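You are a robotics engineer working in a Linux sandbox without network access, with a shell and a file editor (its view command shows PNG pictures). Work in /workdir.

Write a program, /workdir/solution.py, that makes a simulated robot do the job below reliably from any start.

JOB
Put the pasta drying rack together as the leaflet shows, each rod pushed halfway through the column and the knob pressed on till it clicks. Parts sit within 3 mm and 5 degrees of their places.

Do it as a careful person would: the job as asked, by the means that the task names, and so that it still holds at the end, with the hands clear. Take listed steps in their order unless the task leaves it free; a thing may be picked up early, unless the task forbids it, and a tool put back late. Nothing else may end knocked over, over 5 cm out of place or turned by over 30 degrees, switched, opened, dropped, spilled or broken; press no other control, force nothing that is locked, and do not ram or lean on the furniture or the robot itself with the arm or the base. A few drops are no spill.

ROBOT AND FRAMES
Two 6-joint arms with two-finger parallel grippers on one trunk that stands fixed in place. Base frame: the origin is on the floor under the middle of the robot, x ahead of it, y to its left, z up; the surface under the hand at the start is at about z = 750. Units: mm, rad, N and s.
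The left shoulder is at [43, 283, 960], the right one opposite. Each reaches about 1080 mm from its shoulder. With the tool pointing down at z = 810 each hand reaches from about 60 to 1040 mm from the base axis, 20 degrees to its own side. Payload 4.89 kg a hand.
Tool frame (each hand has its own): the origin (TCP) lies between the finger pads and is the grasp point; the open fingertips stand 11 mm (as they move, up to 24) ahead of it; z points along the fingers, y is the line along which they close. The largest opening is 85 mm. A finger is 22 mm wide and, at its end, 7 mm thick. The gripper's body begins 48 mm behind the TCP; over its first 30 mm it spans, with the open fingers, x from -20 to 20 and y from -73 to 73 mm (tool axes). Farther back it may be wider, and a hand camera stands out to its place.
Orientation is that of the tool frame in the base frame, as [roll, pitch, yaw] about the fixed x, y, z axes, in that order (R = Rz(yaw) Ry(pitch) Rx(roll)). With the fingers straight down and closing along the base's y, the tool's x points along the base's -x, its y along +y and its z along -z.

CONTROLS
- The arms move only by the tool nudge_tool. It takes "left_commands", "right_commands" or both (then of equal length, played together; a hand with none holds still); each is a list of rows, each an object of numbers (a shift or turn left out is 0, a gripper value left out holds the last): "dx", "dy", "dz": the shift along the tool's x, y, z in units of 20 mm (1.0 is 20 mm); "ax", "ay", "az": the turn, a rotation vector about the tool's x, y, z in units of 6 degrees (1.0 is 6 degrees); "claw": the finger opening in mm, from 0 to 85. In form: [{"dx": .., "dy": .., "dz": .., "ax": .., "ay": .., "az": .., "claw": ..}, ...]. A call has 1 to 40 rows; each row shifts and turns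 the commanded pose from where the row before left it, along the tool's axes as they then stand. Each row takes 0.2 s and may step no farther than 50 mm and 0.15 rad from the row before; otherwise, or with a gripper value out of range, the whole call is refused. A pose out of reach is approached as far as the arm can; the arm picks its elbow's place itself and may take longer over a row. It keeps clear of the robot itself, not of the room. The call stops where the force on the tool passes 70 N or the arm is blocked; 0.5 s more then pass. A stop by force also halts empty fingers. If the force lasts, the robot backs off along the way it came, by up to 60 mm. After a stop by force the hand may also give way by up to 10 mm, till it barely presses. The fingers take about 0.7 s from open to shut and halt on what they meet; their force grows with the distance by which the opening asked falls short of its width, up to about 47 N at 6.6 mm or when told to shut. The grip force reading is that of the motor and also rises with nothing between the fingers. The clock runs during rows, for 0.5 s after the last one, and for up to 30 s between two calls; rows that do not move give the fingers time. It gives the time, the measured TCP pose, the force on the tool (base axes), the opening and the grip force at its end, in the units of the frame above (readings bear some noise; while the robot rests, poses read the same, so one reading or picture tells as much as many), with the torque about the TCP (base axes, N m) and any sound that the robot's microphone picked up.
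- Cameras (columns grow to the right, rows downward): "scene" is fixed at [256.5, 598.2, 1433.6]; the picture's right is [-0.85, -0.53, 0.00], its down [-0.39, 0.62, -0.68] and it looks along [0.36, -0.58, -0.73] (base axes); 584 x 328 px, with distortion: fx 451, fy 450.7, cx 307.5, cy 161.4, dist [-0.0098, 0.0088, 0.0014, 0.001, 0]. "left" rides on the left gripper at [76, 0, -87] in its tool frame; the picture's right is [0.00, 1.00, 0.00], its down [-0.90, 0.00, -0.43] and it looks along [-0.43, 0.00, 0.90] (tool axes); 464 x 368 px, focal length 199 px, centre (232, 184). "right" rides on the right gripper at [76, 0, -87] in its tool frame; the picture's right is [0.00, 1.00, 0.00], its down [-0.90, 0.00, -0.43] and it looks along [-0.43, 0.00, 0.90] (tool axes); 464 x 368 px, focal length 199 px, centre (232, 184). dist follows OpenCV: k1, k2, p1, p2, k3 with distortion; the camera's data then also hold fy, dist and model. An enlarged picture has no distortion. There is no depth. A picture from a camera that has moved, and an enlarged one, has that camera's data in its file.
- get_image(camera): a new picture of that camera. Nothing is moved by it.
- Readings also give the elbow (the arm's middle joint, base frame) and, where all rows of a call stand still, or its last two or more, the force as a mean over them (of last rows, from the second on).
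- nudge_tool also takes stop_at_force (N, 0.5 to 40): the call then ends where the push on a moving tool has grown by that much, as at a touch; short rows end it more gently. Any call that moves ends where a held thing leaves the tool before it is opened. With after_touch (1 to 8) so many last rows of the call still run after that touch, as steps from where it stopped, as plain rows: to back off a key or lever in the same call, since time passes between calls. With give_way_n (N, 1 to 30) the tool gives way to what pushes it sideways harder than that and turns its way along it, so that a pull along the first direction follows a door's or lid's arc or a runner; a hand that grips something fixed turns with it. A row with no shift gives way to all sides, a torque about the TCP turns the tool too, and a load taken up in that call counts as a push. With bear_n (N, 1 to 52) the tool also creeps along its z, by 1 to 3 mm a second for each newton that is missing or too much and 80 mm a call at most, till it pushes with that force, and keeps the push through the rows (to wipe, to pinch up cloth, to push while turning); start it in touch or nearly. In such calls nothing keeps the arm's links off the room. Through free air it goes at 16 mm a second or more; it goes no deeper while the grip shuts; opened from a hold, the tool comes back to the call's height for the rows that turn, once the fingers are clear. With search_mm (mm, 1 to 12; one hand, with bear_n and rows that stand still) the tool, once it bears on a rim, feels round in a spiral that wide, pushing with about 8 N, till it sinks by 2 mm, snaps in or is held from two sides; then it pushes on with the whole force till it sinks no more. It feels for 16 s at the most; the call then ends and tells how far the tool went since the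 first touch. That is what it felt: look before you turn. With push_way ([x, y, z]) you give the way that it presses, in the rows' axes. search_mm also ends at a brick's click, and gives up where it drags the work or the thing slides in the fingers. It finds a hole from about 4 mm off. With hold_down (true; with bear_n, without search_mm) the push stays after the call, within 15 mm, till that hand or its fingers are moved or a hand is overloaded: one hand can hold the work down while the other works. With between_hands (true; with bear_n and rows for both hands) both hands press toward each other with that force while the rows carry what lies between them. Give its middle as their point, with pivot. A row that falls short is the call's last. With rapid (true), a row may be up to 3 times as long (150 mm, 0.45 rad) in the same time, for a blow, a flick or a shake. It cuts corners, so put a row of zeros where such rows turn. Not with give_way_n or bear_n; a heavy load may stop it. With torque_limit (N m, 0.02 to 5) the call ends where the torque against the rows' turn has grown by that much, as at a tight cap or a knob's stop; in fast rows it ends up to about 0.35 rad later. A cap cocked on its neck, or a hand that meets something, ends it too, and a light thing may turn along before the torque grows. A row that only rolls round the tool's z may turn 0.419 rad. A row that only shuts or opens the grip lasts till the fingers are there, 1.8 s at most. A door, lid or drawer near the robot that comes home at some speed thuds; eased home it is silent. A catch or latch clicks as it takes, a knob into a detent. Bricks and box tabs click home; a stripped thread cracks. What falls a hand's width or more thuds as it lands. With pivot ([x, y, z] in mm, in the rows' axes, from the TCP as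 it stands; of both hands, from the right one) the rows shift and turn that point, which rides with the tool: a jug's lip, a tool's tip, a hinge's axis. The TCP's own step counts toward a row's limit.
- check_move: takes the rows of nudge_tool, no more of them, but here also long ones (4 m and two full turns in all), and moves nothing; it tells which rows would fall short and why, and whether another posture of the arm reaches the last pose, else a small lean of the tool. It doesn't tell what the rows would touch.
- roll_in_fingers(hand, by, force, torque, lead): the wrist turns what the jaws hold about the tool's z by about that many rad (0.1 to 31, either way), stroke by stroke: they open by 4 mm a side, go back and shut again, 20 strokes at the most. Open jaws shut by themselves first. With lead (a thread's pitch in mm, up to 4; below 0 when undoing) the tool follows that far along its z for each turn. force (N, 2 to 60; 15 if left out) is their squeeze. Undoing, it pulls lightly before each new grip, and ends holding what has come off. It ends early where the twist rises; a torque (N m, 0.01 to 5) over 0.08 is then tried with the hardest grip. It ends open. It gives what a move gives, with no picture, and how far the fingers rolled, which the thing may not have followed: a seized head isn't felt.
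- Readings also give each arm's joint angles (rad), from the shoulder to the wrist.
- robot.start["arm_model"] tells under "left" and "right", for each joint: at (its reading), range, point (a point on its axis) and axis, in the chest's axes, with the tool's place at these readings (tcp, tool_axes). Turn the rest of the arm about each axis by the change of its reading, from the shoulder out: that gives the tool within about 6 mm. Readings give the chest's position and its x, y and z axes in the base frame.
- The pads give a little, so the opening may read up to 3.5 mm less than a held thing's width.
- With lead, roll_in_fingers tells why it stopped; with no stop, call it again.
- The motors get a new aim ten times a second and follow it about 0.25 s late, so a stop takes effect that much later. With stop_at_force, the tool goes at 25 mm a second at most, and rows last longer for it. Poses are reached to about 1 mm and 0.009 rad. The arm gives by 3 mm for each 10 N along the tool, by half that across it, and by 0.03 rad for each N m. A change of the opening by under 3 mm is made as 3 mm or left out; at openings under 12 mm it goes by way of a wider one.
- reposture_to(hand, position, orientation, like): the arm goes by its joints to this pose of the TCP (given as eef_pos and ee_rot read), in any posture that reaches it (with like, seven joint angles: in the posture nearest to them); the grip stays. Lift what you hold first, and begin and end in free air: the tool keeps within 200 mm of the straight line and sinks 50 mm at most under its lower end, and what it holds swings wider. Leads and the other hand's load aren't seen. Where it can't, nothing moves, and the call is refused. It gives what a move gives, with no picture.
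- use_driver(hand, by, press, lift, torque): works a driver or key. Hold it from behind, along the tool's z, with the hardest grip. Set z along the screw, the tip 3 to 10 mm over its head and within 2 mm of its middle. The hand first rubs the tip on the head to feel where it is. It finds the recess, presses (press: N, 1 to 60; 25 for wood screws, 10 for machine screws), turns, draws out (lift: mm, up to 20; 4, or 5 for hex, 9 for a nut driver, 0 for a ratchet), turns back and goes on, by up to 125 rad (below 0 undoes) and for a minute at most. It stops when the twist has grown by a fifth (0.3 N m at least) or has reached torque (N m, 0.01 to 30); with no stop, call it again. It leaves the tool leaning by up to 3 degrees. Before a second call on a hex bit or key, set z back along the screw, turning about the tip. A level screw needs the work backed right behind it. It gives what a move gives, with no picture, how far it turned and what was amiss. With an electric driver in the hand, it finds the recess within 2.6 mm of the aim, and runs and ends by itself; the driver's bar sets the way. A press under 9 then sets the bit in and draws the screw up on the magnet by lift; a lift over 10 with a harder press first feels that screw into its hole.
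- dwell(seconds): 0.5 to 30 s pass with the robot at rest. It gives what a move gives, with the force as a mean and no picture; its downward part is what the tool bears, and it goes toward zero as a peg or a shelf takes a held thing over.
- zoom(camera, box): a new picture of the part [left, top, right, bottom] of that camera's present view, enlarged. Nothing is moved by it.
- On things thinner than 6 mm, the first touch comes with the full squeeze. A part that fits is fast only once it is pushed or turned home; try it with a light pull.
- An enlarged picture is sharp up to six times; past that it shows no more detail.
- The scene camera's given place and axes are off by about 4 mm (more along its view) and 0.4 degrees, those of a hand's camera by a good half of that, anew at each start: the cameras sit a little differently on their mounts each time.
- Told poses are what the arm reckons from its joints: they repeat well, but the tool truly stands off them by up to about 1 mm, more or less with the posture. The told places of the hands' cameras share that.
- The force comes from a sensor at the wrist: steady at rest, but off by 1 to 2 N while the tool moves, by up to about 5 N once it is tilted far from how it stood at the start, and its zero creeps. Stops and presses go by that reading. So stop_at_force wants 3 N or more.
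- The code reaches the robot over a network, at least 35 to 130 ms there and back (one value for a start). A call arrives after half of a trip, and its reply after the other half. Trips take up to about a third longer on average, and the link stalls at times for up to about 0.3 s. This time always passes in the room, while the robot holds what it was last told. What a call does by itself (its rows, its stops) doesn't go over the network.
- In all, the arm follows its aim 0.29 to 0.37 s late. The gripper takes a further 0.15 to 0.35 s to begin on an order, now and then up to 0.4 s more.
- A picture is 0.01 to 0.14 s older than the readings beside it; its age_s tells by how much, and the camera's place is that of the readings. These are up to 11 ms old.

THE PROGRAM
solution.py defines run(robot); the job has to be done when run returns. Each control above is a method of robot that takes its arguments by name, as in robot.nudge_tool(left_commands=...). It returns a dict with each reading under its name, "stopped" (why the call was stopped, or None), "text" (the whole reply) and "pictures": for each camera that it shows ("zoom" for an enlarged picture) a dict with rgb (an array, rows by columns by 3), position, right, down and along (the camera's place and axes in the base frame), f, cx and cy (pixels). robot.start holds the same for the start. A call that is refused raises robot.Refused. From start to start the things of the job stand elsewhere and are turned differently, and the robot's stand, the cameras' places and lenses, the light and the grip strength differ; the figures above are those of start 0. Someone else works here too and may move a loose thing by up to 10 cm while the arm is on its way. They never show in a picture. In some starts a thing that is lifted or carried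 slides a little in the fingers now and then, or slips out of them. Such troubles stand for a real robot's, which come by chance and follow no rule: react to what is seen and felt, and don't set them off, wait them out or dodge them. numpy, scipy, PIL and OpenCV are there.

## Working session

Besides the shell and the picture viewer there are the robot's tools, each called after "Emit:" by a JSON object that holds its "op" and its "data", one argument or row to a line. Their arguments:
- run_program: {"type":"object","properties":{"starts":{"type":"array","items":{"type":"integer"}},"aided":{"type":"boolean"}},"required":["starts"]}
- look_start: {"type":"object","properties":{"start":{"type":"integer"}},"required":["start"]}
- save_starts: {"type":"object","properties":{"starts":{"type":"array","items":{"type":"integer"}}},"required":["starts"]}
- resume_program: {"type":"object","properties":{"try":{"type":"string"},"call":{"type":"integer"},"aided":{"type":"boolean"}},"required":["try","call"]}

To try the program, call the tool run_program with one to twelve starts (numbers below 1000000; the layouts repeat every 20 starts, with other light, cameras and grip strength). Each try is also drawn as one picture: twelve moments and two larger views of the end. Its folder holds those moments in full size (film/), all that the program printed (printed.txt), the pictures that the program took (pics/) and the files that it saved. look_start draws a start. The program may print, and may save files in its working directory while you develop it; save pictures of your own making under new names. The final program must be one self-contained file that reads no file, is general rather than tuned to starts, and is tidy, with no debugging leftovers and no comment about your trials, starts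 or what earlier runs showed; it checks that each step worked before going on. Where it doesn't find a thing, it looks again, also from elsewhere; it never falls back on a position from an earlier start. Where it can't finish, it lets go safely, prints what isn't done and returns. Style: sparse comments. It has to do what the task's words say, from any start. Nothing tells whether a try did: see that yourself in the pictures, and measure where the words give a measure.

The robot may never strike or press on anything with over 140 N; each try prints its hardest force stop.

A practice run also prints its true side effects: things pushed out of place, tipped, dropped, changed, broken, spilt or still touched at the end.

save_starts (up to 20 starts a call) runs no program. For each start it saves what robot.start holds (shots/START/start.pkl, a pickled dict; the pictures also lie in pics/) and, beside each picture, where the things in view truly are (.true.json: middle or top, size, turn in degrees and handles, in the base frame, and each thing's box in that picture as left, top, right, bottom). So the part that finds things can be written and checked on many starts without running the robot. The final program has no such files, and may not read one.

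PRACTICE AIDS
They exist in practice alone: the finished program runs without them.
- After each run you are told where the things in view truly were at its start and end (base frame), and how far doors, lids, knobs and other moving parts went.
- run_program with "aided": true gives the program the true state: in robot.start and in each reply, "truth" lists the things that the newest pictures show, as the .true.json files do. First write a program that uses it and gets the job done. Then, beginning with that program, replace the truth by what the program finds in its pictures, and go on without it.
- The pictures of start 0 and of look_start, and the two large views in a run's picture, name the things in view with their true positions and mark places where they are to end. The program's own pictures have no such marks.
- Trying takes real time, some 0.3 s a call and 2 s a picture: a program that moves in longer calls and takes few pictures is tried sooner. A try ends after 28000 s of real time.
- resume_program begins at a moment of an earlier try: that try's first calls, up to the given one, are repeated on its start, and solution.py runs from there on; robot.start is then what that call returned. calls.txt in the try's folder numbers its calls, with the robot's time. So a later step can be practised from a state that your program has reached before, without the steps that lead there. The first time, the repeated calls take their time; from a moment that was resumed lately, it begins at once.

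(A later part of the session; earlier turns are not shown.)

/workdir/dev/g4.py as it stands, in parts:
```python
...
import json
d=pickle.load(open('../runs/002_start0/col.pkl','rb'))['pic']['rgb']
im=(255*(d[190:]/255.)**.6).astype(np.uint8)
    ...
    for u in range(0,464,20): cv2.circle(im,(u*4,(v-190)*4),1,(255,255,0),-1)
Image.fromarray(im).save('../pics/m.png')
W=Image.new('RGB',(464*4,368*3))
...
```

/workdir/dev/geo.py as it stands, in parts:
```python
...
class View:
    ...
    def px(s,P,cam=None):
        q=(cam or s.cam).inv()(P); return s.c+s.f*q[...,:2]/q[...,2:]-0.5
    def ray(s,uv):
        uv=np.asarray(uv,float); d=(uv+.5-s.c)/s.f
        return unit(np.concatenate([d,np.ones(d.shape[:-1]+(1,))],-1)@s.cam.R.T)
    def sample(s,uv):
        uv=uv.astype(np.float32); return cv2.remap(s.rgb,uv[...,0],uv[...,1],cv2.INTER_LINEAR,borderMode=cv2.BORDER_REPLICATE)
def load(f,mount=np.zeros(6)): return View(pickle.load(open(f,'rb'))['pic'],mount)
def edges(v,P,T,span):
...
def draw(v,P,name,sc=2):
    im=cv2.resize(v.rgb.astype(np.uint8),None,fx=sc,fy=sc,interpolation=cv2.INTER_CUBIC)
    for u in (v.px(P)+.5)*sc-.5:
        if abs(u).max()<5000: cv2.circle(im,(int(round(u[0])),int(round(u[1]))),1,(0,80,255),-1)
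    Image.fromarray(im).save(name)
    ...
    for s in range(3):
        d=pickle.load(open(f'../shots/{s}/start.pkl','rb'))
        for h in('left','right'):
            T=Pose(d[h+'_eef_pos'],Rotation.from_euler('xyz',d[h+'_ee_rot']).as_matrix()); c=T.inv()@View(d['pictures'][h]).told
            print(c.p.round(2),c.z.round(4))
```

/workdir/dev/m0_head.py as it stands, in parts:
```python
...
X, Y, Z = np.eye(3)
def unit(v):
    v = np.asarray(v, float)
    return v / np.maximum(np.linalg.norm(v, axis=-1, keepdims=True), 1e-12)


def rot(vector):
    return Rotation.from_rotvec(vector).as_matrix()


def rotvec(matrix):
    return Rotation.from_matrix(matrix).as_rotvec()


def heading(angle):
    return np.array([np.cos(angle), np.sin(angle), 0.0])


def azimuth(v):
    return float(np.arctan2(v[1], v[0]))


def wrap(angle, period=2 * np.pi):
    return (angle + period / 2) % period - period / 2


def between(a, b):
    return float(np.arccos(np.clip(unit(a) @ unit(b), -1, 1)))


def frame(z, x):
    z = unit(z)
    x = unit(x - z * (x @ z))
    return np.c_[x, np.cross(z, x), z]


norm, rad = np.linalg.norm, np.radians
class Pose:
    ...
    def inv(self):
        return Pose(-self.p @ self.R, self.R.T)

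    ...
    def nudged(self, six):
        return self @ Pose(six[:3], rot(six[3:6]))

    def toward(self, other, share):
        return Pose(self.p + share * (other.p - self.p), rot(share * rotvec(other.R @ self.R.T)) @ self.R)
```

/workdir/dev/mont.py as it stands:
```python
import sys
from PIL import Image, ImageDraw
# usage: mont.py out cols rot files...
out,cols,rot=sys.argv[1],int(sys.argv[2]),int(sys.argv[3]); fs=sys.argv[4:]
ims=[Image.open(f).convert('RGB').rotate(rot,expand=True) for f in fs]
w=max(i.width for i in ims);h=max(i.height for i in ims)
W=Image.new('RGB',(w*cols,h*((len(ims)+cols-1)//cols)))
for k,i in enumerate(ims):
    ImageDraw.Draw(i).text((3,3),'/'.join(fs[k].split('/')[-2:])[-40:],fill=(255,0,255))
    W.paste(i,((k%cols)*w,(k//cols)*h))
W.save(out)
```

View /workdir/pics/m.png

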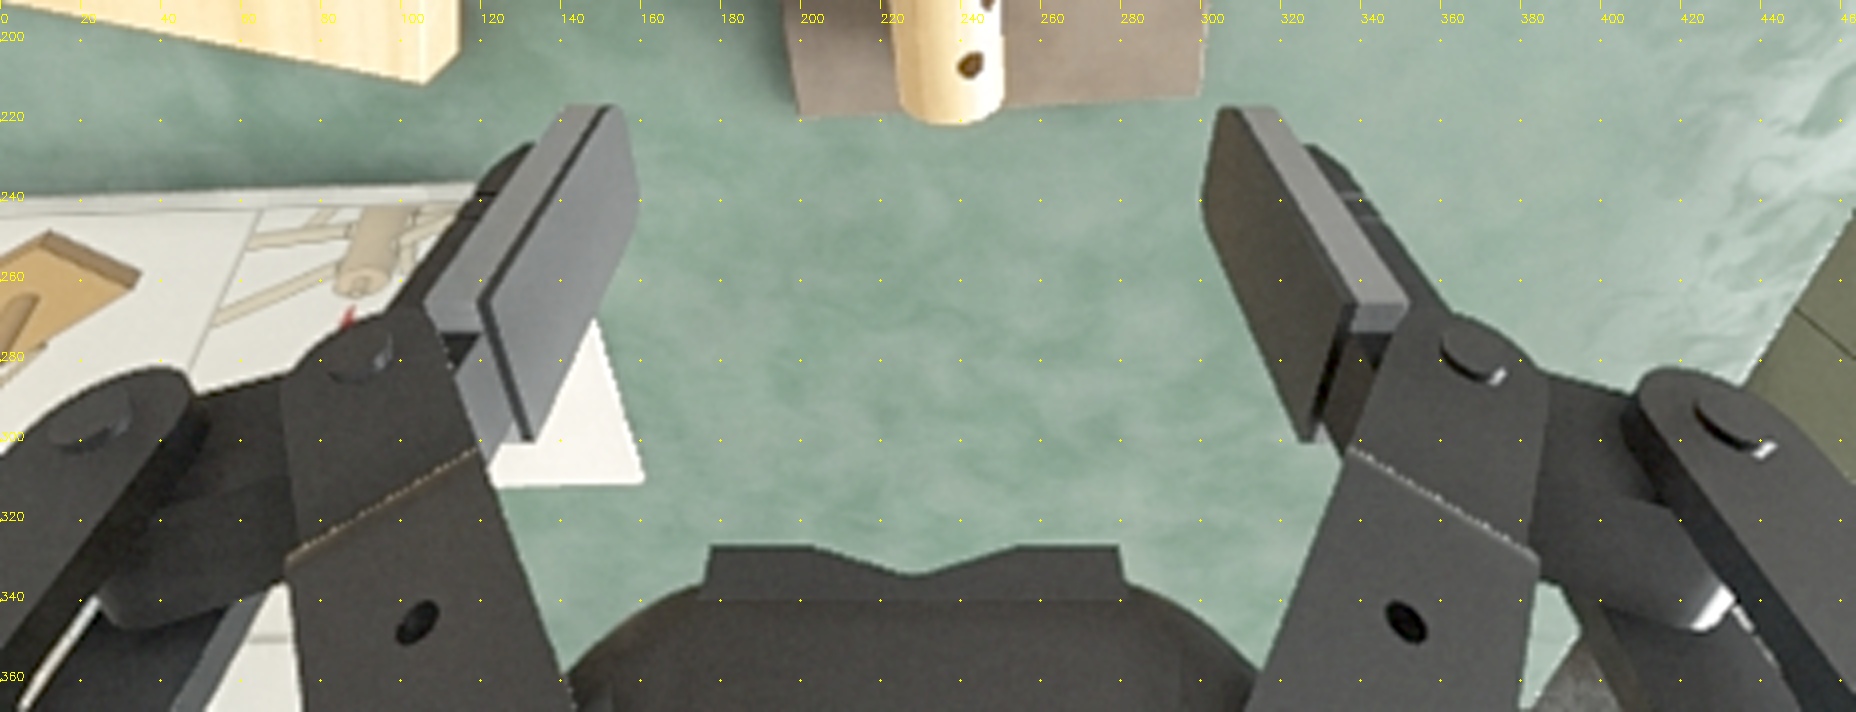

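View /workdir/pics/m2.png

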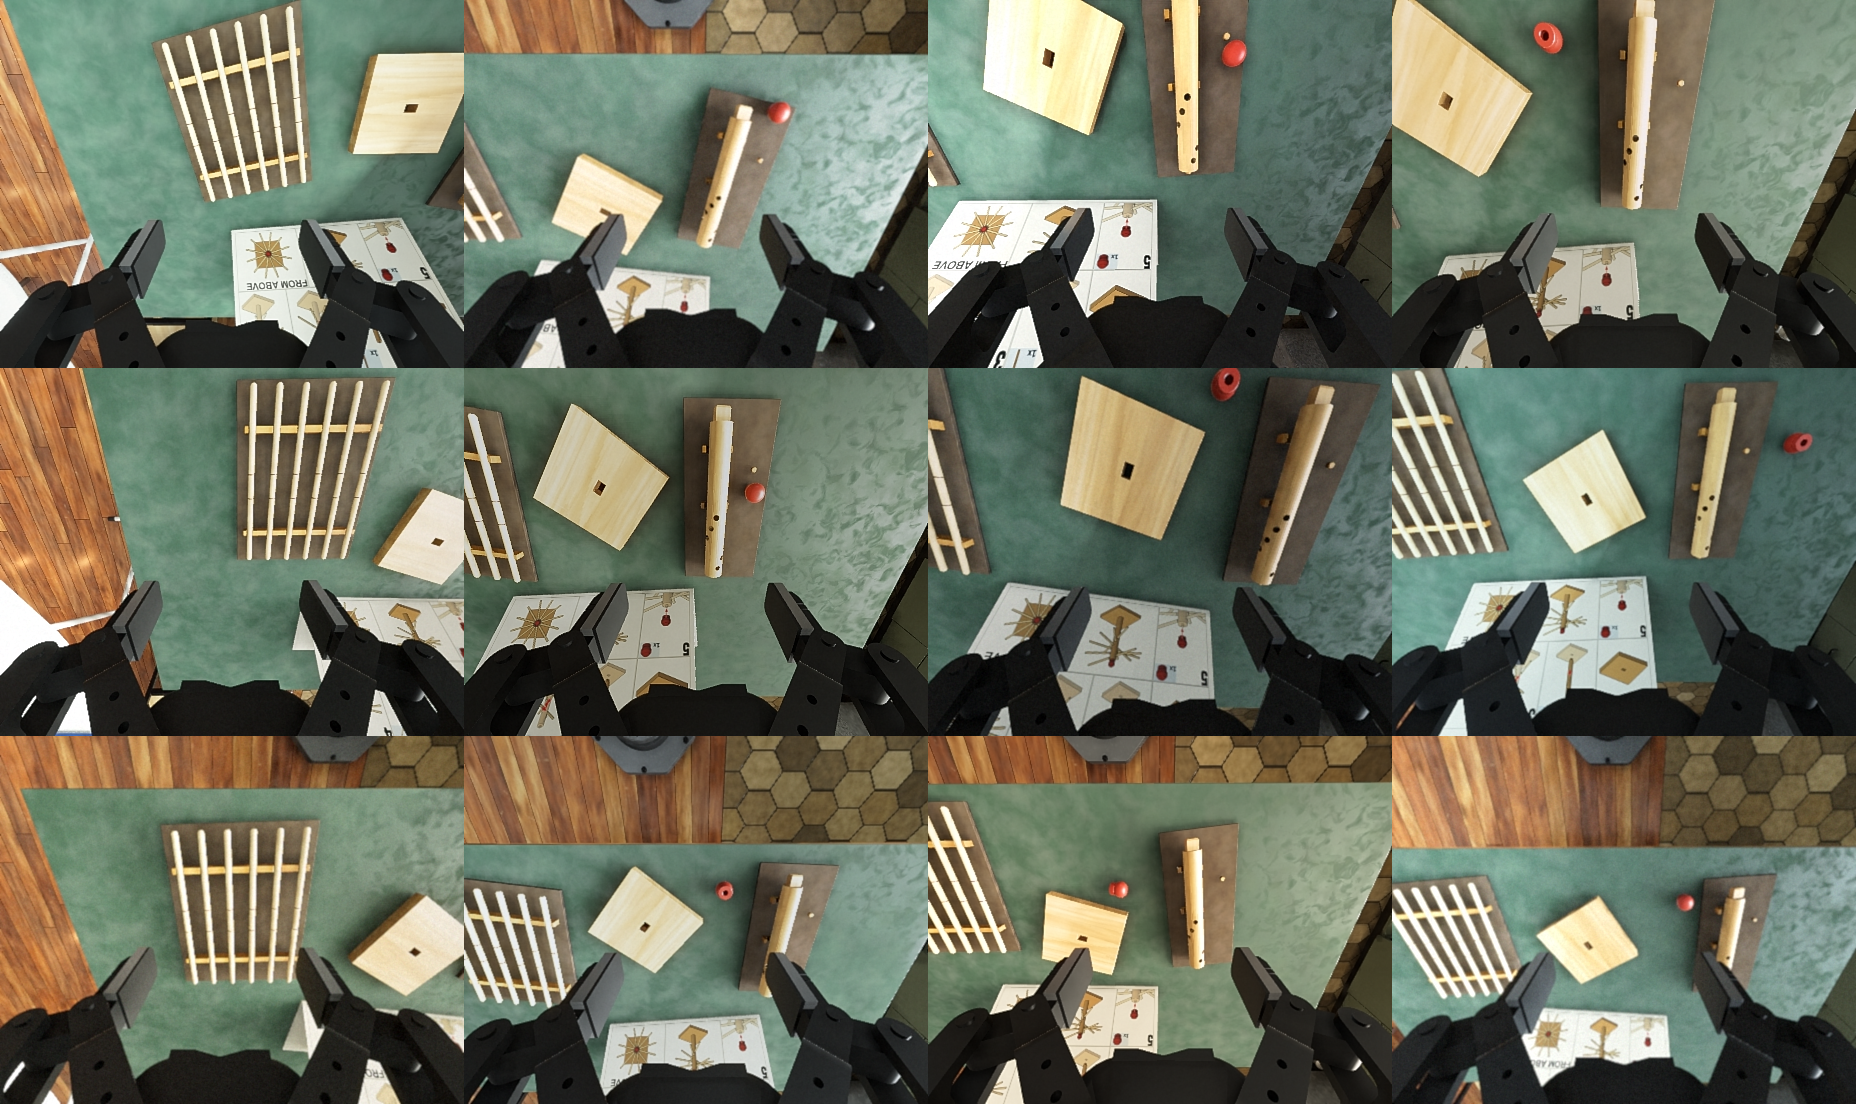

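```bash
cd /workdir/dev; cat > g5.py <<'E'
from geo import *
from scipy.sparse import lil_matrix
np.set_printoptions(suppress=True,linewidth=160,precision=2)
M=Pose([75.7,0,-86.4],frame([-.4303,0,.9027],Y))
v=load('../runs/002_start0/col.pkl'); v.cam=M.nudged(np.array([1.3,-1,2.5,0,0,0]))
segs=[((156.5,223),(159.7,238),1,-42.5),((158,247),(135,297),1,-42.5),((144,216.3),(151,216.3),0,10),((123,314),(140,355),0,19.5),
((180,326.5),(202,326.5),0,15),((206,327.3),(224,333),0,15),((171,337.5),(160,343.5),0,15),((156,346),(146,354.5),0,15),((116,241),(98,265.5),0,6),((69,284),(51,288),0,6),((20,289),(8,297),0,13.5),((140,218.5),(135,224.5),0,11)]
S=[]
for a,b,k,val in segs:
    r=v.ray(np.array([a,b])-.5); S.append(v.cam.p+r*((val-v.cam.p[k])/r[:,k])[:,None])
S0=np.array(S); print(S0.reshape(-1,6))
t=np.linspace(0,1,8)[None,:,None]
def pts(S):
    P=(S[:,:1]*(1-t)+S[:,1:]*t).reshape(-1,3); T=np.repeat(unit(S[:,1]-S[:,0]),8,0)
    return np.vstack([P,P*[1,-1,1]]),np.vstack([T,T*[1,-1,1]])
vs=[]
for s in range(40):
    d=pickle.load(open(f'../shots/{s}/start.pkl','rb'))
    for h in('left','right'):
        w=View(d['pictures'][h]); w.rgb0=w.rgb; w.rgb=np.sqrt(w.rgb+10)*16; vs.append(w)
P,T=pts(S0)
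g=np.stack(np.meshgrid(np.arange(-8,8.1,1),np.arange(-8,8.1,1),np.arange(-12,12.1,1.5)),-1).reshape(-1,3)
q=M.inv()(P)[None]-g[:,None]; uv=v.c+v.f*q[...,:2]/q[...,2:]-.5
tt=unit(v.px(P+.1*T)-v.px(P)); nn=np.c_[tt[:,1],-tt[:,0]]
xs=[]
for w in vs:
    a=w.sample(uv+2.5*nn).mean(-1);b=w.sample(uv-2.5*nn).mean(-1)
    sc=(np.minimum(abs(a-b),40)*(np.minimum(a,b)<150)).sum(1); xs.append(np.r_[g[sc.argmax()],0,0,0])
xs=np.array(xs); S=S0.copy()
for it,span in enumerate((5,3,2,2)):
    P,T=pts(S);E=[]
    for w,x in zip(vs,xs):
        w.cam=M.nudged(x);E.append(edges(w,P,T,span))
    n=len(P);N=len(vs)
    def res(z):
        S=z[:S0.size].reshape(S0.shape);xs=z[S0.size:].reshape(-1,6);P,_=pts(S)
        r=np.concatenate([((w.px(P,M.nudged(x))-e)*nr).sum(1)*ok for w,x,(e,nr,ok) in zip(vs,xs,E)])/.3
        r=r/(1+r*r/4)**.25 if it<2 else np.sign(r)*np.sqrt(np.log1p(r*r/2)*2)
        pr=(S-S0)/3; pr[:2,:,1]*=300
        return np.r_[r,(xs/([2.5]*3+[.0035]*3)).ravel(),pr.ravel()]
    sp=lil_matrix((n*N+6*N+S0.size,S0.size+6*N),dtype=int)
    sp[:n*N,:S0.size]=1
    for k in range(N): sp[k*n:k*n+n,S0.size+6*k:S0.size+6*k+6]=1
    for k in range(6*N): sp[n*N+k,S0.size+k]=1
    for k in range(S0.size): sp[n*N+6*N+k,k]=1
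    from scipy.optimize._numdiff import approx_derivative
    z=np.r_[S.ravel(),xs.ravel()]
    for j in range(8):
        J=approx_derivative(res,z,method='2-point',sparsity=sp);r=res(z)
        dz=-np.linalg.solve((J.T@J).toarray(),J.T@r)
        for a in(1,.5,.25,.1):
            if (res(z+a*dz)**2).sum()<(r**2).sum(): z=z+a*dz;break
    S=z[:S0.size].reshape(S0.shape);xs=z[S0.size:].reshape(-1,6)
    print(span,(r**2).sum(),np.median(abs(r[:n*N]))*.3,xs.mean(0)*[1,1,1,1e3,1e3,1e3],xs.std(0)*[1,1,1,1e3,1e3,1e3])
print(S.reshape(-1,6)); print(xs[:12]*[1,1,1,1e3,1e3,1e3])
print(np.sort([((abs(r[k*n:k*n+n])<1.5)&E[k][2]).mean() for k in range(N)]))
pickle.dump((S,xs),open('grip.pkl','wb'))
v.cam=M.nudged(xs[0]);draw(v,pts(S)[0],'../pics/m.png',3)
E
time python3 g5.py
```

```text
[[  5.38 -42.5   10.87  -5.93 -42.5   11.14]
 [ -8.87 -42.5    6.67  -9.24 -42.5  -24.47]
 [ 10.   -48.9   10.93  10.   -44.91  10.93]
 [ 19.5  -28.77 -49.53  19.5  -20.17 -58.92]
 [ 15.   -13.38 -50.25  15.    -7.17 -50.25]
 [ 15.    -6.02 -50.46  15.    -0.9  -51.91]
 [ 15.   -15.16 -53.01  15.   -17.67 -54.41]
 [ 15.   -18.53 -54.98  15.   -20.42 -56.82]
 [  6.   -57.5   -5.     6.   -57.19 -20.53]
 [  6.   -63.1  -29.67   6.   -68.77 -31.42]
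 [ 13.5  -71.55 -37.45  13.5  -72.72 -40.36]
 [ 11.   -49.5    7.38  11.   -49.89   1.98]]
5 21433.651482572823 0.12478470707233198 [ 0.25 -0.29 -0.31  0.01  0.13  0.31] [1.2  1.47 2.77 2.55 2.37 2.27]
3 18929.53104614508 0.12725474838820436 [ 0.25 -0.27 -0.17  0.02  0.11  0.53] [1.21 1.43 2.78 2.73 2.48 2.36]
2 10991.431636828369 0.11105855582695387 [ 0.26 -0.24 -0.19  0.    0.1   0.46] [1.22 1.49 2.79 2.51 2.43 2.34]
2 10521.516385479365 0.1127529933818291 [ 0.25 -0.23  0.01  0.03  0.19  0.49] [1.17 1.42 2.76 2.67 2.5  2.36]
[[  4.73 -42.5   10.38  -6.69 -42.5   10.26]
 [ -9.78 -42.5    4.06 -10.15 -42.5  -25.29]
 [ 10.15 -49.     9.8   10.47 -46.84   9.81]
 [ 17.58 -31.88 -45.54  18.46 -19.79 -59.52]
 [ 11.2  -13.29 -47.92  11.89  -7.28 -48.66]
 [ 12.03  -3.77 -49.47  11.69   0.11 -50.35]
 [  4.49 -15.54 -41.    19.42 -32.75 -75.67]
 [ 13.17 -37.99 -74.19   8.47 -14.39 -44.41]
 [  8.3  -55.02  -2.21   7.56 -55.73 -18.96]
 [  8.84 -58.25 -30.84   7.82 -69.09 -33.84]
 [ 13.12 -71.41 -34.63  14.13 -71.9  -42.09]
 [ 10.17 -49.16   5.02  13.08 -48.44   2.95]]
[[ 0.79 -0.63  3.09  0.26  2.73 -0.98]
 [ 1.68 -1.26 -0.86 -1.69  4.08  1.39]
 [-0.1  -0.53 -1.05  0.78  3.16  4.02]
 [-0.14 -3.54 -3.83  1.22  0.85 -0.26]
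 [ 1.77 -0.01 -4.53  4.09  0.04 -1.15]
 [-0.35 -1.7  -1.15 -2.47 -0.95  4.25]
 [-0.43 -1.58 -0.07 -0.14 -0.32  0.07]
 [ 1.73  0.34 -1.17  0.08 -3.81 -1.98]
 [ 0.71  2.49 -6.65 -4.16 -1.56  1.24]
 [ 0.93  1.    3.05  1.2   1.67 -2.59]
 [ 1.41  0.07  0.53  3.11 -1.29 -0.06]
 [-0.58 -0.39 -0.6   0.65 -2.36  0.93]]
[0.6  0.63 0.64 0.64 0.65 0.65 0.65 0.66 0.66 0.66 0.67 0.68 0.68 0.68 0.68 0.68 0.69 0.69 0.69 0.69 0.7  0.7  0.7  0.71 0.71 0.71 0.72 0.72 0.72 0.72 0.72
 0.73 0.73 0.73 0.73 0.74 0.74 0.74 0.74 0.75 0.75 0.75 0.75 0.76 0.76 0.76 0.76 0.76 0.76 0.76 0.76 0.77 0.77 0.77 0.77 0.77 0.77 0.77 0.77 0.77 0.78 0.78
 0.78 0.78 0.78 0.78 0.78 0.78 0.78 0.78 0.78 0.79 0.79 0.79 0.79 0.8  0.8  0.81 0.82 0.82]
real	0m21.405s
user	0m20.853s
sys	0m1.132s
```

```bash
cd /workdir/dev; python3 - <<'E'
s=open('g5.py').read()
s=s.replace("((171,337.5),(160,343.5),0,15),((156,346),(146,354.5),0,15),","").replace("[75.7,0,-86.4]","[75.8,0,-86.6]").replace("[1.3,-1,2.5,0,0,0]","[.9,-.6,3.1,0,0.002,0]").replace(",0,15)",",0,12)")
s=s.replace("pr[:2,:,1]*=300","pr[:2,:,1]*=300; d=unit(S0[:,1]-S0[:,0])[:,None]; pr=pr+d*((S-S0)*d).sum(-1,keepdims=True)*20")
s+='''
r=v.ray(np.array([[151.5,220],[124,264.5],[133.5,299.5],[158,247]])-.5);print(v.cam.p+r*((-42.5-v.cam.p[1])/r[:,1])[:,None])
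'''
open('g5.py','w').write(s)
E
python3 g5.py
```

```text
[[  5.09 -42.5   10.75  -6.19 -42.5   11.05]
 [ -9.11 -42.5    6.58  -9.37 -42.5  -24.52]
 [ 10.   -48.64  10.38  10.   -44.69  10.38]
 [ 19.5  -28.77 -49.64  19.5  -20.27 -58.95]
 [ 12.   -14.27 -48.69  12.    -7.8  -48.7 ]
 [ 12.    -6.6  -48.92  12.    -1.27 -50.44]
 [  6.   -57.22  -5.37   6.   -56.94 -20.77]
 [  6.   -62.81 -29.83   6.   -68.43 -31.57]
 [ 13.5  -71.13 -37.58  13.5  -72.29 -40.47]
 [ 11.   -49.24   6.85  11.   -49.63   1.5 ]]
5 19752.220908996598 0.12481994432211103 [ 0.29 -0.02 -0.2  -0.01 -0.2   0.37] [1.21 1.46 2.78 2.87 2.46 2.34]
3 12178.653178513898 0.12026592413794984 [ 0.29 -0.04 -0.09 -0.   -0.22  0.41] [1.25 1.47 2.8  2.79 2.54 2.38]
2 6381.238740042336 0.10715612492311423 [ 0.29 -0.06 -0.05  0.   -0.2   0.4 ] [1.23 1.47 2.8  2.62 2.44 2.37]
2 6043.357802225897 0.10622472292094642 [ 0.29 -0.07 -0.03  0.01 -0.2   0.41] [1.24 1.46 2.8  2.63 2.43 2.37]
[[  5.1  -42.5   11.05  -6.19 -42.5   10.99]
 [-10.05 -42.5    6.59 -10.11 -42.5  -24.52]
 [  9.81 -48.64  10.4   10.05 -44.69   9.47]
 [ 16.89 -28.65 -49.53  16.67 -20.39 -59.06]
 [ 10.34 -14.26 -47.81  10.34  -7.8  -47.83]
 [ 10.47  -6.42 -48.29  10.31  -1.05 -49.64]
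 [  7.79 -55.42  -5.34   7.92 -55.39 -20.75]
 [  7.53 -62.35 -31.35   7.08 -68.05 -32.84]
 [ 12.6  -72.78 -36.94  12.76 -73.44 -40.02]
 [ 11.27 -49.1    6.84  11.24 -49.15   1.46]]
[[ 0.83 -0.6   3.11 -1.03  2.49 -0.69]
 [ 1.77 -1.11 -0.92 -1.47  3.36  1.36]
 [-0.07 -0.25 -1.12  2.12  2.75  4.  ]
 [-0.17 -3.38 -3.89  1.35  0.89 -0.71]
 [ 1.86  0.2  -4.64  4.48 -0.65 -1.3 ]
 [-0.38 -1.57 -1.2  -2.74 -0.46  4.53]
 [-0.5  -1.5  -0.08 -0.97  0.21 -0.09]
 [ 1.82  0.59 -1.22  0.9  -4.52 -2.31]
 [ 0.74  2.63 -6.79 -4.89 -1.6   1.46]
 [ 1.    1.29  3.03  2.67  0.99 -2.82]
 [ 1.53  0.39  0.52  4.45 -2.47 -0.56]
 [-0.65 -0.23 -0.63  0.49 -1.79  0.44]]
[0.71 0.75 0.75 0.8  0.81 0.81 0.82 0.82 0.83 0.83 0.83 0.84 0.85 0.85 0.86 0.86 0.86 0.86 0.88 0.88 0.88 0.88 0.88 0.88 0.88 0.89 0.89 0.89 0.89 0.89 0.89
 0.89 0.89 0.89 0.9  0.9  0.91 0.91 0.91 0.91 0.91 0.92 0.92 0.92 0.92 0.92 0.93 0.93 0.93 0.93 0.93 0.93 0.93 0.93 0.93 0.94 0.94 0.94 0.94 0.94 0.95 0.95
 0.95 0.95 0.96 0.96 0.96 0.96 0.96 0.97 0.97 0.97 0.97 0.97 0.97 0.97 0.97 0.97 0.98 0.98]
[[ 10.79 -42.5    5.52]
 [ 11.   -42.5  -24.96]
 [ -9.19 -42.5  -25.95]
 [ -9.27 -42.5    6.55]]
```

```bash
cd /workdir/dev; cat > g6.py <<'E'
from geo import *
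np.set_printoptions(suppress=True,linewidth=160,precision=2)
ML=np.array([0.83,-0.6,3.11,-1.03e-3,2.49e-3,-0.69e-3]); MR=np.array([1.77,-1.11,-0.92,-1.47e-3,3.36e-3,1.36e-3])
R='../runs/003_start0/'
vs=[load(R+f'col_{k}.pkl',ML) for k in range(9)]
a=heading(rad(4)); C=Pose([599,316,783],frame(a,np.cross(Z,a)))   # x left, y up
def oncyl(v,uv,r=17):
    o=C.inv()(v.cam.p); d=v.ray(uv)@C.R
    A=d[:2]@d[:2];B=o[:2]@d[:2];t=(-B-np.sqrt(B*B-A*(o[:2]@o[:2]-r*r)))/A;p=o+t*d
    return np.array([np.degrees(np.arctan2(p[1],p[0])),p[2]])
def tri(obs):
    A=np.zeros((3,3));b=np.zeros(3)
    for v,uv in obs:
        d=v.ray(uv);Q=np.eye(3)-np.outer(d,d);A+=Q;b+=Q@v.cam.p
    p=np.linalg.solve(A,b); return p,[round(float(norm(v.px(p)-uv)),1) for v,uv in obs]
if __name__=='__main__':
    for k,pts in((3,[(212,86),(188,169),(176,233),(279,347)]),(4,[(338,207),(255,191),(175,170),(103,154)]),(5,[(119,225),(274,127),(351,153),(424,189)]),(6,[(277,174),(257,254)]),(7,[(392,134),(306,119)]),(8,[(141,134),(218,172),(290,210)])):
        print(k,[oncyl(vs[k],p) for p in pts])
    for nm,obs in(('t1',[(vs[0],(163,240)),(vs[2],(270,154))]),('t1tip',[(vs[0],(151,128)),(vs[2],(150,147))]),('t2',[(vs[0],(306,220)),(vs[1],(173,191)),(vs[2],(269,95))]),('t2tip',[(vs[0],(301,105)),(vs[1],(292,172)),(vs[2],(155,87))]),('t2end',[(vs[0],(287,85)),(vs[1],(308,164)),(vs[2],(135,101))]),('t3',[(vs[1],(212,255)),(vs[1],(212,255.1))])):
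        p,e=tri(obs);print(nm,C.inv()(p),e)
E
python3 g6.py
```

```text
3 [array([96.72, 15.89]), array([125.17,  35.87]), array([157.37,  56.3 ]), array([43.26, 93.7 ])]
4 [array([104.26,  16.26]), array([130.72,  36.38]), array([159.5 ,  56.48]), array([-168.99,   77.16])]
5 [array([89.5 , 16.14]), array([-20.2 ,  55.72]), array([ 6.44, 75.63]), array([34.3 , 95.45])]
6 [array([43.98, 94.96]), array([ 69.69, 115.31])]
7 [array([159.19,  56.35]), array([-170.77,   76.48])]
8 [array([ 4.29, 76.38]), array([32.85, 96.3 ]), array([ 60.73, 115.91])]
t1 [ -11.58  -14.51 -118.32] [18.7, 18.3]
t1tip [ -11.17  -13.61 -137.65] [23.8, 22.0]
t2 [   9.79   -8.64 -120.4 ] [11.7, 17.9, 24.6]
t2tip [  10.06   -8.6  -138.63] [10.7, 9.9, 15.3]
t2end [   7.98   -7.82 -141.65] [10.1, 10.3, 14.0]
t3 [-138.66  119.17 -164.74] [0.1, 0.0]
```

```bash
cd /workdir/dev; cat > g7.py <<'E'
from g6 import *
for nm,obs in(('t1',[(vs[0],(163,240)),(vs[1],(173,191))]),('t1tip',[(vs[0],(151,128)),(vs[1],(292,172)),(vs[2],(146,261))]),('t2',[(vs[0],(306,220)),(vs[1],(212,255)),(vs[2],(270,154))]),('t2tip',[(vs[0],(301,105)),(vs[1],(314,239)),(vs[2],(150,147))]),('t2end',[(vs[0],(287,85)),(vs[1],(329,222)),(vs[2],(131,148))]),
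  ('h1',[(vs[3],(212,86)),(vs[4],(338,207)),(vs[5],(119,225))]),('h2',[(vs[3],(188,169)),(vs[4],(255,191))]),('h6',[(vs[6],(257,254)),(vs[8],(290,210))])):
    p,e=tri(obs);print(nm,C.inv()(p),e)
for v in vs: v.rgb0=v.rgb; v.rgb=np.sqrt(v.rgb+10)*16
names='rad holer top h0 h1 h2 h3 h4 h5 a0 a1 a2 a3 a4 a5'.split()
def outline(g,eye):
    r=g[0];P=[];T=[];S=[]
    az=azimuth(eye);half=np.arccos(r/norm(eye[:2]))
    z=np.arange(-115,130,3.)[:,None]
    for s in(-1,1):
        P.append(heading(az+s*half)*r+z*Z);T.append(z*0+Z);S.append(np.ones(len(z),bool))
    t=np.linspace(0,2*np.pi,32,endpoint=False)
    for k in range(6):
        for s in(0,np.pi):
            n=heading(g[9+k]+s);w=np.cross(Z,n)
            f=lambda t:(np.sqrt(r*r-(g[1]*np.cos(t))**2))[:,None]*n+(g[1]*np.cos(t))[:,None]*w+(g[3+k]+g[1]*np.sin(t))[:,None]*Z
            p=f(t);P.append(p);T.append(unit(f(t+.01)-p));S.append((unit(p*[1,1,0])*unit(eye-p)).sum(1)>.4)
    c=np.c_[np.cos(t),np.sin(t),0*t];p=c*r+g[2]*Z;P.append(p);T.append(np.cross(Z,c));S.append((c*unit(eye-p)).sum(1)>.2)
    return np.vstack(P),np.vstack(T),np.concatenate(S)
x=np.r_[17,5.5,135,16+20*np.arange(6),rad(98+30*np.arange(6)),np.zeros(4),np.zeros(27)];x[16]=-1.5
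pose=lambda x,k:C.nudged(np.r_[x[15:17],0,x[17:19]/100,0])+x[19+3*k:22+3*k]
for span in(14,8,5,3):
    E=[]
    for k,v in enumerate(vs):
        F=pose(x,k);P,T,S=outline(x,F.inv()(v.cam.p));e,n,ok=edges(v,F(P),T@F.R.T,span);E.append((e,n,ok&S))
    def res(x):
        o=[]
        for k,(v,(e,n,ok)) in enumerate(zip(vs,E)):
            F=pose(x,k);o.append(((v.px(F(outline(x,F.inv()(v.cam.p))[0]))-e)*n).sum(1)[ok])
        return np.r_[np.concatenate(o),x[19:]*.5]
    r=least_squares(res,x,loss='cauchy',f_scale=span/5,max_nfev=25);x=r.x
    print(x[:9],np.degrees(x[9:15]),x[15:19],np.median(abs(r.fun)))
print(x[19:].reshape(-1,3))
for k,v in enumerate(vs):
    v.rgb=v.rgb0;F=pose(x,k);P,T,S=outline(x,F.inv()(v.cam.p));draw(v,F(P[S]),f'/tmp/o{k}.png',1)
E
python3 g7.py; python3 mont.py ../pics/m.png 3 0 /tmp/o[3-8].png
```

```text
t1 [ -10.29    7.45 -123.96] [1.4, 1.4]
t1tip [ -10.28    7.8  -140.91] [1.1, 1.4, 0.5]
t2 [  10.8     3.47 -124.09] [1.2, 1.4, 1.1]
t2tip [  10.63    3.58 -140.95] [2.4, 3.4, 2.2]
t2end [   8.77    2.32 -143.6 ] [2.1, 2.9, 2.4]
h1 [-2.2  15.15 16.16] [0.8, 0.9, 1.1]
h2 [-9.96 11.93 36.57] [0.2, 0.2]
h6 [  5.95  13.05 116.56] [0.5, 0.5]
[ 17.03   5.19 136.47  16.34  36.4   56.45  76.42  96.39 116.37] [ 94.18 123.97 154.25 184.09 214.12 244.12] [-0.86 -1.11 -0.01 -0.09] 0.16974868794906017
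[ 17.03   5.23 136.43  16.33  36.35  56.36  76.33  96.33 116.29] [ 94.22 124.16 154.37 184.1  214.09 244.22] [-0.85 -1.04  0.03 -0.04] 0.14026847825553276
[ 17.03   5.23 136.41  16.33  36.34  56.34  76.31  96.31 116.28] [ 94.26 124.2  154.34 184.11 214.08 244.24] [-0.85 -1.04  0.03 -0.04] 0.1306293439742498
[ 17.03   5.23 136.39  16.33  36.34  56.33  76.31  96.31 116.28] [ 94.25 124.23 154.32 184.11 214.08 244.24] [-0.85 -1.03  0.03 -0.04] 0.12885339396535234
[[ 0.02 -0.24  0.14]
 [ 0.01 -0.14 -0.43]
 [ 0.01 -0.07  0.23]
 [-0.18 -0.02  0.14]
 [ 0.27  0.1  -0.32]
 [-0.24 -0.17  0.17]
 [-0.04 -0.03  0.16]
 [ 0.14  0.35 -0.13]
 [ 0.02  0.25 -0.02]]
```

View /workdir/pics/m.png

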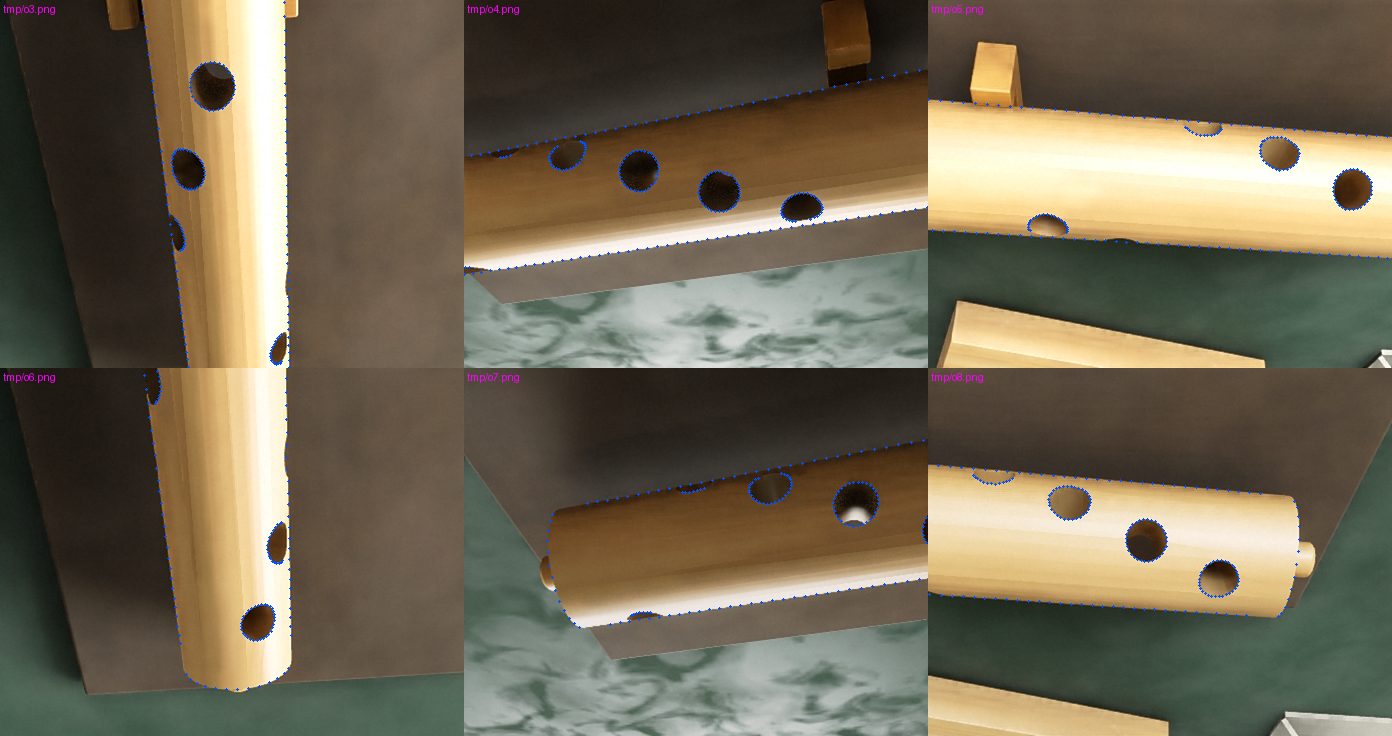

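```bash
cd /workdir/dev
cat > m2_arm.py <<'E'


# ---------------------------------------------------------------- arms

UPPER, FORE, WRIST_SIDE, WRIST_OUT, TOOL = 425.0, 392.0, 134.0, 100.0, 242.0
DOWN = frame(-Z, -X)


class Trouble(Exception):
    pass


class Box:
    def __init__(self, pose, half):
        self.into, self.half = pose.inv(), np.asarray(half, float)

    def distance(self, points):
        over = np.abs(self.into(points)) - self.half
        return norm(np.maximum(over, 0), axis=-1) + np.minimum(over.max(-1), 0)


class Capsule:
    def __init__(self, a, b, radius):
        self.a, self.ab, self.radius = a, b - a, radius

    def distance(self, points):
        share = np.clip((points - self.a) @ self.ab / max(self.ab @ self.ab, 1e-9), 0, 1)
        return norm(points - self.a - share[..., None] * self.ab, axis=-1) - self.radius


def beads(a, b, radius, count):
    return np.c_[np.linspace(a, b, count), np.full(count, radius)]


def fingertip(opening):
    return np.sqrt(57.0 ** 2 - (opening / 2 - 6) ** 2) - 33


def gripper_balls(opening):
    y, tip = opening / 2, fingertip(opening)
    half = [(x, y + 4, tip - d, 5.5) for x in (-6, 6) for d in (5, 12)]
    half += [(0, y + 7, tip - 24, 11), (0, y + 10, tip - 38, 14), (0, y + 20, tip - 52, 17),
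             (0, y / 2 + 38, tip / 2 - 60, 17), (0, 52, -70, 17), (0, 22, -66, 21), (0, 22, -90, 22)]
    half = np.array(half, float)
    middle = [(0, 0, -64, 19), (83, 0, -101, 23), (55, 0, -116, 11)]
    return np.vstack([half, half * [1, -1, 1, 1], middle, beads([0, 0, -130], [0, 0, -260], 45, 6)])


class Arm:
    """Kinematics of one arm, with the elbow up and the wrist unflipped."""

    def __init__(self, name, start):
        model = start["arm_model"][name]
        self.side = 1 if name == "right" else -1
        self.base = np.array(start["chest position"]) + model["point"][0]
        self.low, self.high = np.delete(model["range"], 2, axis=0).T

    def forward(self, q):
        q = np.atleast_2d(q)
        turn = self.side * q[:, 0]
        out = np.c_[np.cos(turn), np.sin(turn), 0 * turn]
        inward = self.side * np.cross(Z, out)

        def pitched(angle):
            return np.sin(angle)[:, None] * out + np.cos(angle)[:, None] * Z

        pitch = q[:, 1] + q[:, 2] - q[:, 3] + np.pi / 2
        link = pitched(pitch)
        elbow = self.base + UPPER * pitched(q[:, 1])
        wrist = elbow + FORE * pitched(q[:, 1] + q[:, 2])
        knuckle = wrist + WRIST_SIDE * inward
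        z = np.sin(q[:, 4:5]) * pitched(pitch + np.pi / 2) + np.cos(q[:, 4:5]) * inward
        x = -np.cos(q[:, 5:]) * link - self.side * np.sin(q[:, 5:]) * np.cross(z, link)
        limbs = [(self.base + 138 * inward, elbow + 138 * inward, 66, 7), (elbow, wrist, 52, 8),
                 (wrist - 15 * inward, knuckle, 46, 4), (knuckle - 20 * link, knuckle + 60 * link, 46, 3)]
        centres = np.concatenate([np.linspace(a, b, n, axis=1) for a, b, _, n in limbs], axis=1)
        radii = np.concatenate([np.full(n, r) for _, _, r, n in limbs])
        return knuckle + WRIST_OUT * link + TOOL * z, np.stack([x, np.cross(z, x), z], axis=2), centres, radii

    def poses(self, q):
        return [Pose(p, R) for p, R in zip(*self.forward(q)[:2])]

    def solve(self, pose):
        d = pose.p - TOOL * pose.z - self.base
        if norm(d[:2]) < WRIST_SIDE + 60:
            return None
        turn = azimuth(d) - np.arcsin(self.side * WRIST_SIDE / norm(d[:2]))
        out, inward = heading(turn), self.side * heading(turn + np.pi / 2)
        pitch = np.arctan2(pose.z @ out, pose.z[2]) - np.pi / 2
        link = np.sin(pitch) * out + np.cos(pitch) * Z
        r, h = (d - WRIST_OUT * link) @ out, (d - WRIST_OUT * link)[2]
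        bend = (r * r + h * h - UPPER ** 2 - FORE ** 2) / (2 * UPPER * FORE)
        if not -1 < bend < np.cos(0.3):
            return None
        q3 = np.arccos(bend)
        q2 = np.arctan2(r, h) - np.arctan2(FORE * np.sin(q3), UPPER + FORE * bend)
        q = np.array([self.side * turn, q2, q3, wrap(q2 + q3 + np.pi / 2 - pitch - 1.8) + 1.8,
                      between(pose.z, inward), self.side * np.arctan2(link @ pose.y, -link @ pose.x)])
        inside = (q > self.low + 0.08).all() and (q < self.high - 0.08).all() and 0.25 < q[4] < 2.75
        return q if inside else None

    def solve_all(self, poses):
        path = []
        for pose in poses:
            q = self.solve(pose)
            if q is None or (path and np.abs(q - path[-1]).max() > 1.0):
                return None
            path.append(q)
        return np.array(path)

    def balls(self, q, carried):
        p, R, centres, radii = self.forward(q)
        hand = p[:, None] + np.einsum("nij,kj->nki", R, carried[:, :3])
        return np.concatenate([centres, hand], axis=1), np.r_[radii, carried[:, 3]]

    @staticmethod
    def strain(q):
        q = np.atleast_2d(q)
        worst = (np.maximum(0.9 - q[:, 2], 0) + np.maximum(q[:, 2] - 2.5, 0)
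                 + np.maximum(np.abs(q[:, 4] - 1.45) - 0.9, 0) + np.maximum(np.abs(q[:, 5]) - 2.6, 0))
        return float(worst.max())


def line(a, b, step, turn=0.12):
    count = int(np.ceil(max(norm(b.p - a.p) / step, norm(rotvec(b.R @ a.R.T)) / turn, 1e-6)))
    return [a.toward(b, (i + 1) / count) for i in range(count)]


def as_rows(start, poses):
    rows = []
    for pose in poses:
        step = start.inv() @ pose
        values = np.r_[step.p / 20, np.degrees(rotvec(step.R)) / 6]
        rows.append(dict(zip(("dx", "dy", "dz", "ax", "ay", "az"), map(float, values))))
        start = pose
    return rows
E
cat > t1.py <<'E'

import pickle
from PIL import Image
np.set_printoptions(suppress=True,linewidth=160,precision=2)
class H:
    def __init__(s,robot,name,st):
        s.r=robot;s.n=name;s.arm=Arm(name,robot.start);s.st=st;s.aim=s.pose()
    def pose(s): return Pose(s.st['l'][s.n+'_eef_pos'],Rotation.from_euler('xyz',s.st['l'][s.n+'_ee_rot']).as_matrix())
    def send(s,rows,**kw):
        for i in range(0,len(rows),40):
            l=s.st['l']=s.r.nudge_tool(**{s.n+'_commands':rows[i:i+40]},**kw)
            if l['stopped']: break
        extra=[t for t in l['text'].split('\n') if not t.startswith(('left','right','chest','time'))]
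        print(s.n,l['time'],s.pose().p,'err',s.pose().p-s.aim.p,rotvec(s.pose().R@s.aim.R.T)*1e3,'F',l[s.n+'_ft_force'],l[s.n+'_moment'],'w',l[s.n+'_grip_width'],l[s.n+'_gripper_force'],l['stopped'] or '',extra or '')
        if l['stopped'] or 'bear_n' in kw: s.aim=s.pose()
    def line(s,T,step=40,**kw):
        rows=as_rows(s.aim,line(s.aim,T,step));s.aim=T;s.send(rows,**kw)
    def joint(s,T):
        a,b=s.arm.solve(s.aim),s.arm.solve(T)
        n=int(max(abs(a-b).sum()/.14,norm(T.p-s.aim.p)/30))+1
        rows=as_rows(s.aim,s.arm.poses(np.linspace(a,b,n+1)[1:]));s.aim=T;s.send(rows)
    def claw(s,w): s.send([{'claw':w}]+[{}]*2)
    def shot(s,name,box=None,cam=None):
        r=s.r.get_image(camera=cam or s.n) if box is None else s.r.zoom(camera=s.n,box=[int(b) for b in box])
        pic=list(r['pictures'].values())[0];Image.fromarray(pic['rgb']).save(name+'.png')
        pickle.dump(dict(pic=pic,truth=r.get('truth'),last={k:v for k,v in s.st['l'].items() if k!='pictures'}),open(name+'.pkl','wb'))
        print(name,[(t['name'][-6:],t['centre'],t['yaw'],t['tilt']) for t in r['truth'] if 'board' not in t['name'] and 'leaf' not in t['name'] and not('rod' in t['name'] and t['centre'][2]<780)])
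        return r['truth']
def run(robot):
    st={'l':robot.start};L=H(robot,'left',st);R=H(robot,'right',st)
    print(L.arm.solve(L.aim),robot.start['left_joint angles'],R.arm.solve(R.aim),robot.start['right_joint angles'])
    a=heading(rad(4));C=Pose(np.array([599,315.2,782.5])-123.7*a,frame(a,np.cross(Z,a))@rot(Z*rad(-10.8)))
    lean=rad(30);z=-np.cos(lean)*Z-np.sin(lean)*a
    G=Pose(C([0,0,95])-8*z,frame(z,-a))
    L.joint(G+Z*100);L.claw(60);L.line(G,15);L.claw(0);held=L.pose().inv()@C
    L.line(G+Z*200,20);L.shot('c0')
    F=Pose([634.3,82.6,774],rot(Z*rad(-13.8)))
    T=F@held.inv();print(T.z)
    L.joint(T+Z*90);L.line(T+Z*28,15);L.shot('c1')
    L.line(T+Z*-3,2,stop_at_force=6);L.shot('c2')
    for f in(10,25,45):
        L.send([{}]*6,bear_n=f,push_way=list(-Z@L.pose().R));L.shot(f'c3_{f}')
    L.claw(85);tr=L.shot('c4');L.line(L.aim+L.aim.z*-120);tr=L.shot('c5')
    L.joint(Pose([600,350,1050],DOWN))
    d=heading(rad(.6));z=.5*d-.866*Z
    rod=Pose([576,-80.3,775],frame(d,Z))
    G=Pose(rod([0,0,-60])-12*z,frame(z,-d))
    R.joint(G+Z*80);R.claw(30);R.shot('r0');R.line(G,15);R.claw(0);held=R.pose().inv()@rod
    R.line(G+Z*140,20);R.shot('r1');R.shot('r1z',[193,250,271,312])
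    d=heading(rad(-13.8+105));T=Pose(F([0,0,140]),frame(d,Z))@held.inv()
    R.line(R.aim+Y*-100);R.joint(T+d*-200+Z*-14);R.shot('r2');R.shot('r2z',[193,255,271,317]);R.line(T+d*-180);R.shot('r3z',[193,255,271,317]);R.shot('s',cam='scene')
E
cat m0_head.py m2_arm.py t1.py > ../solution.py
```

```text
(no output)
```

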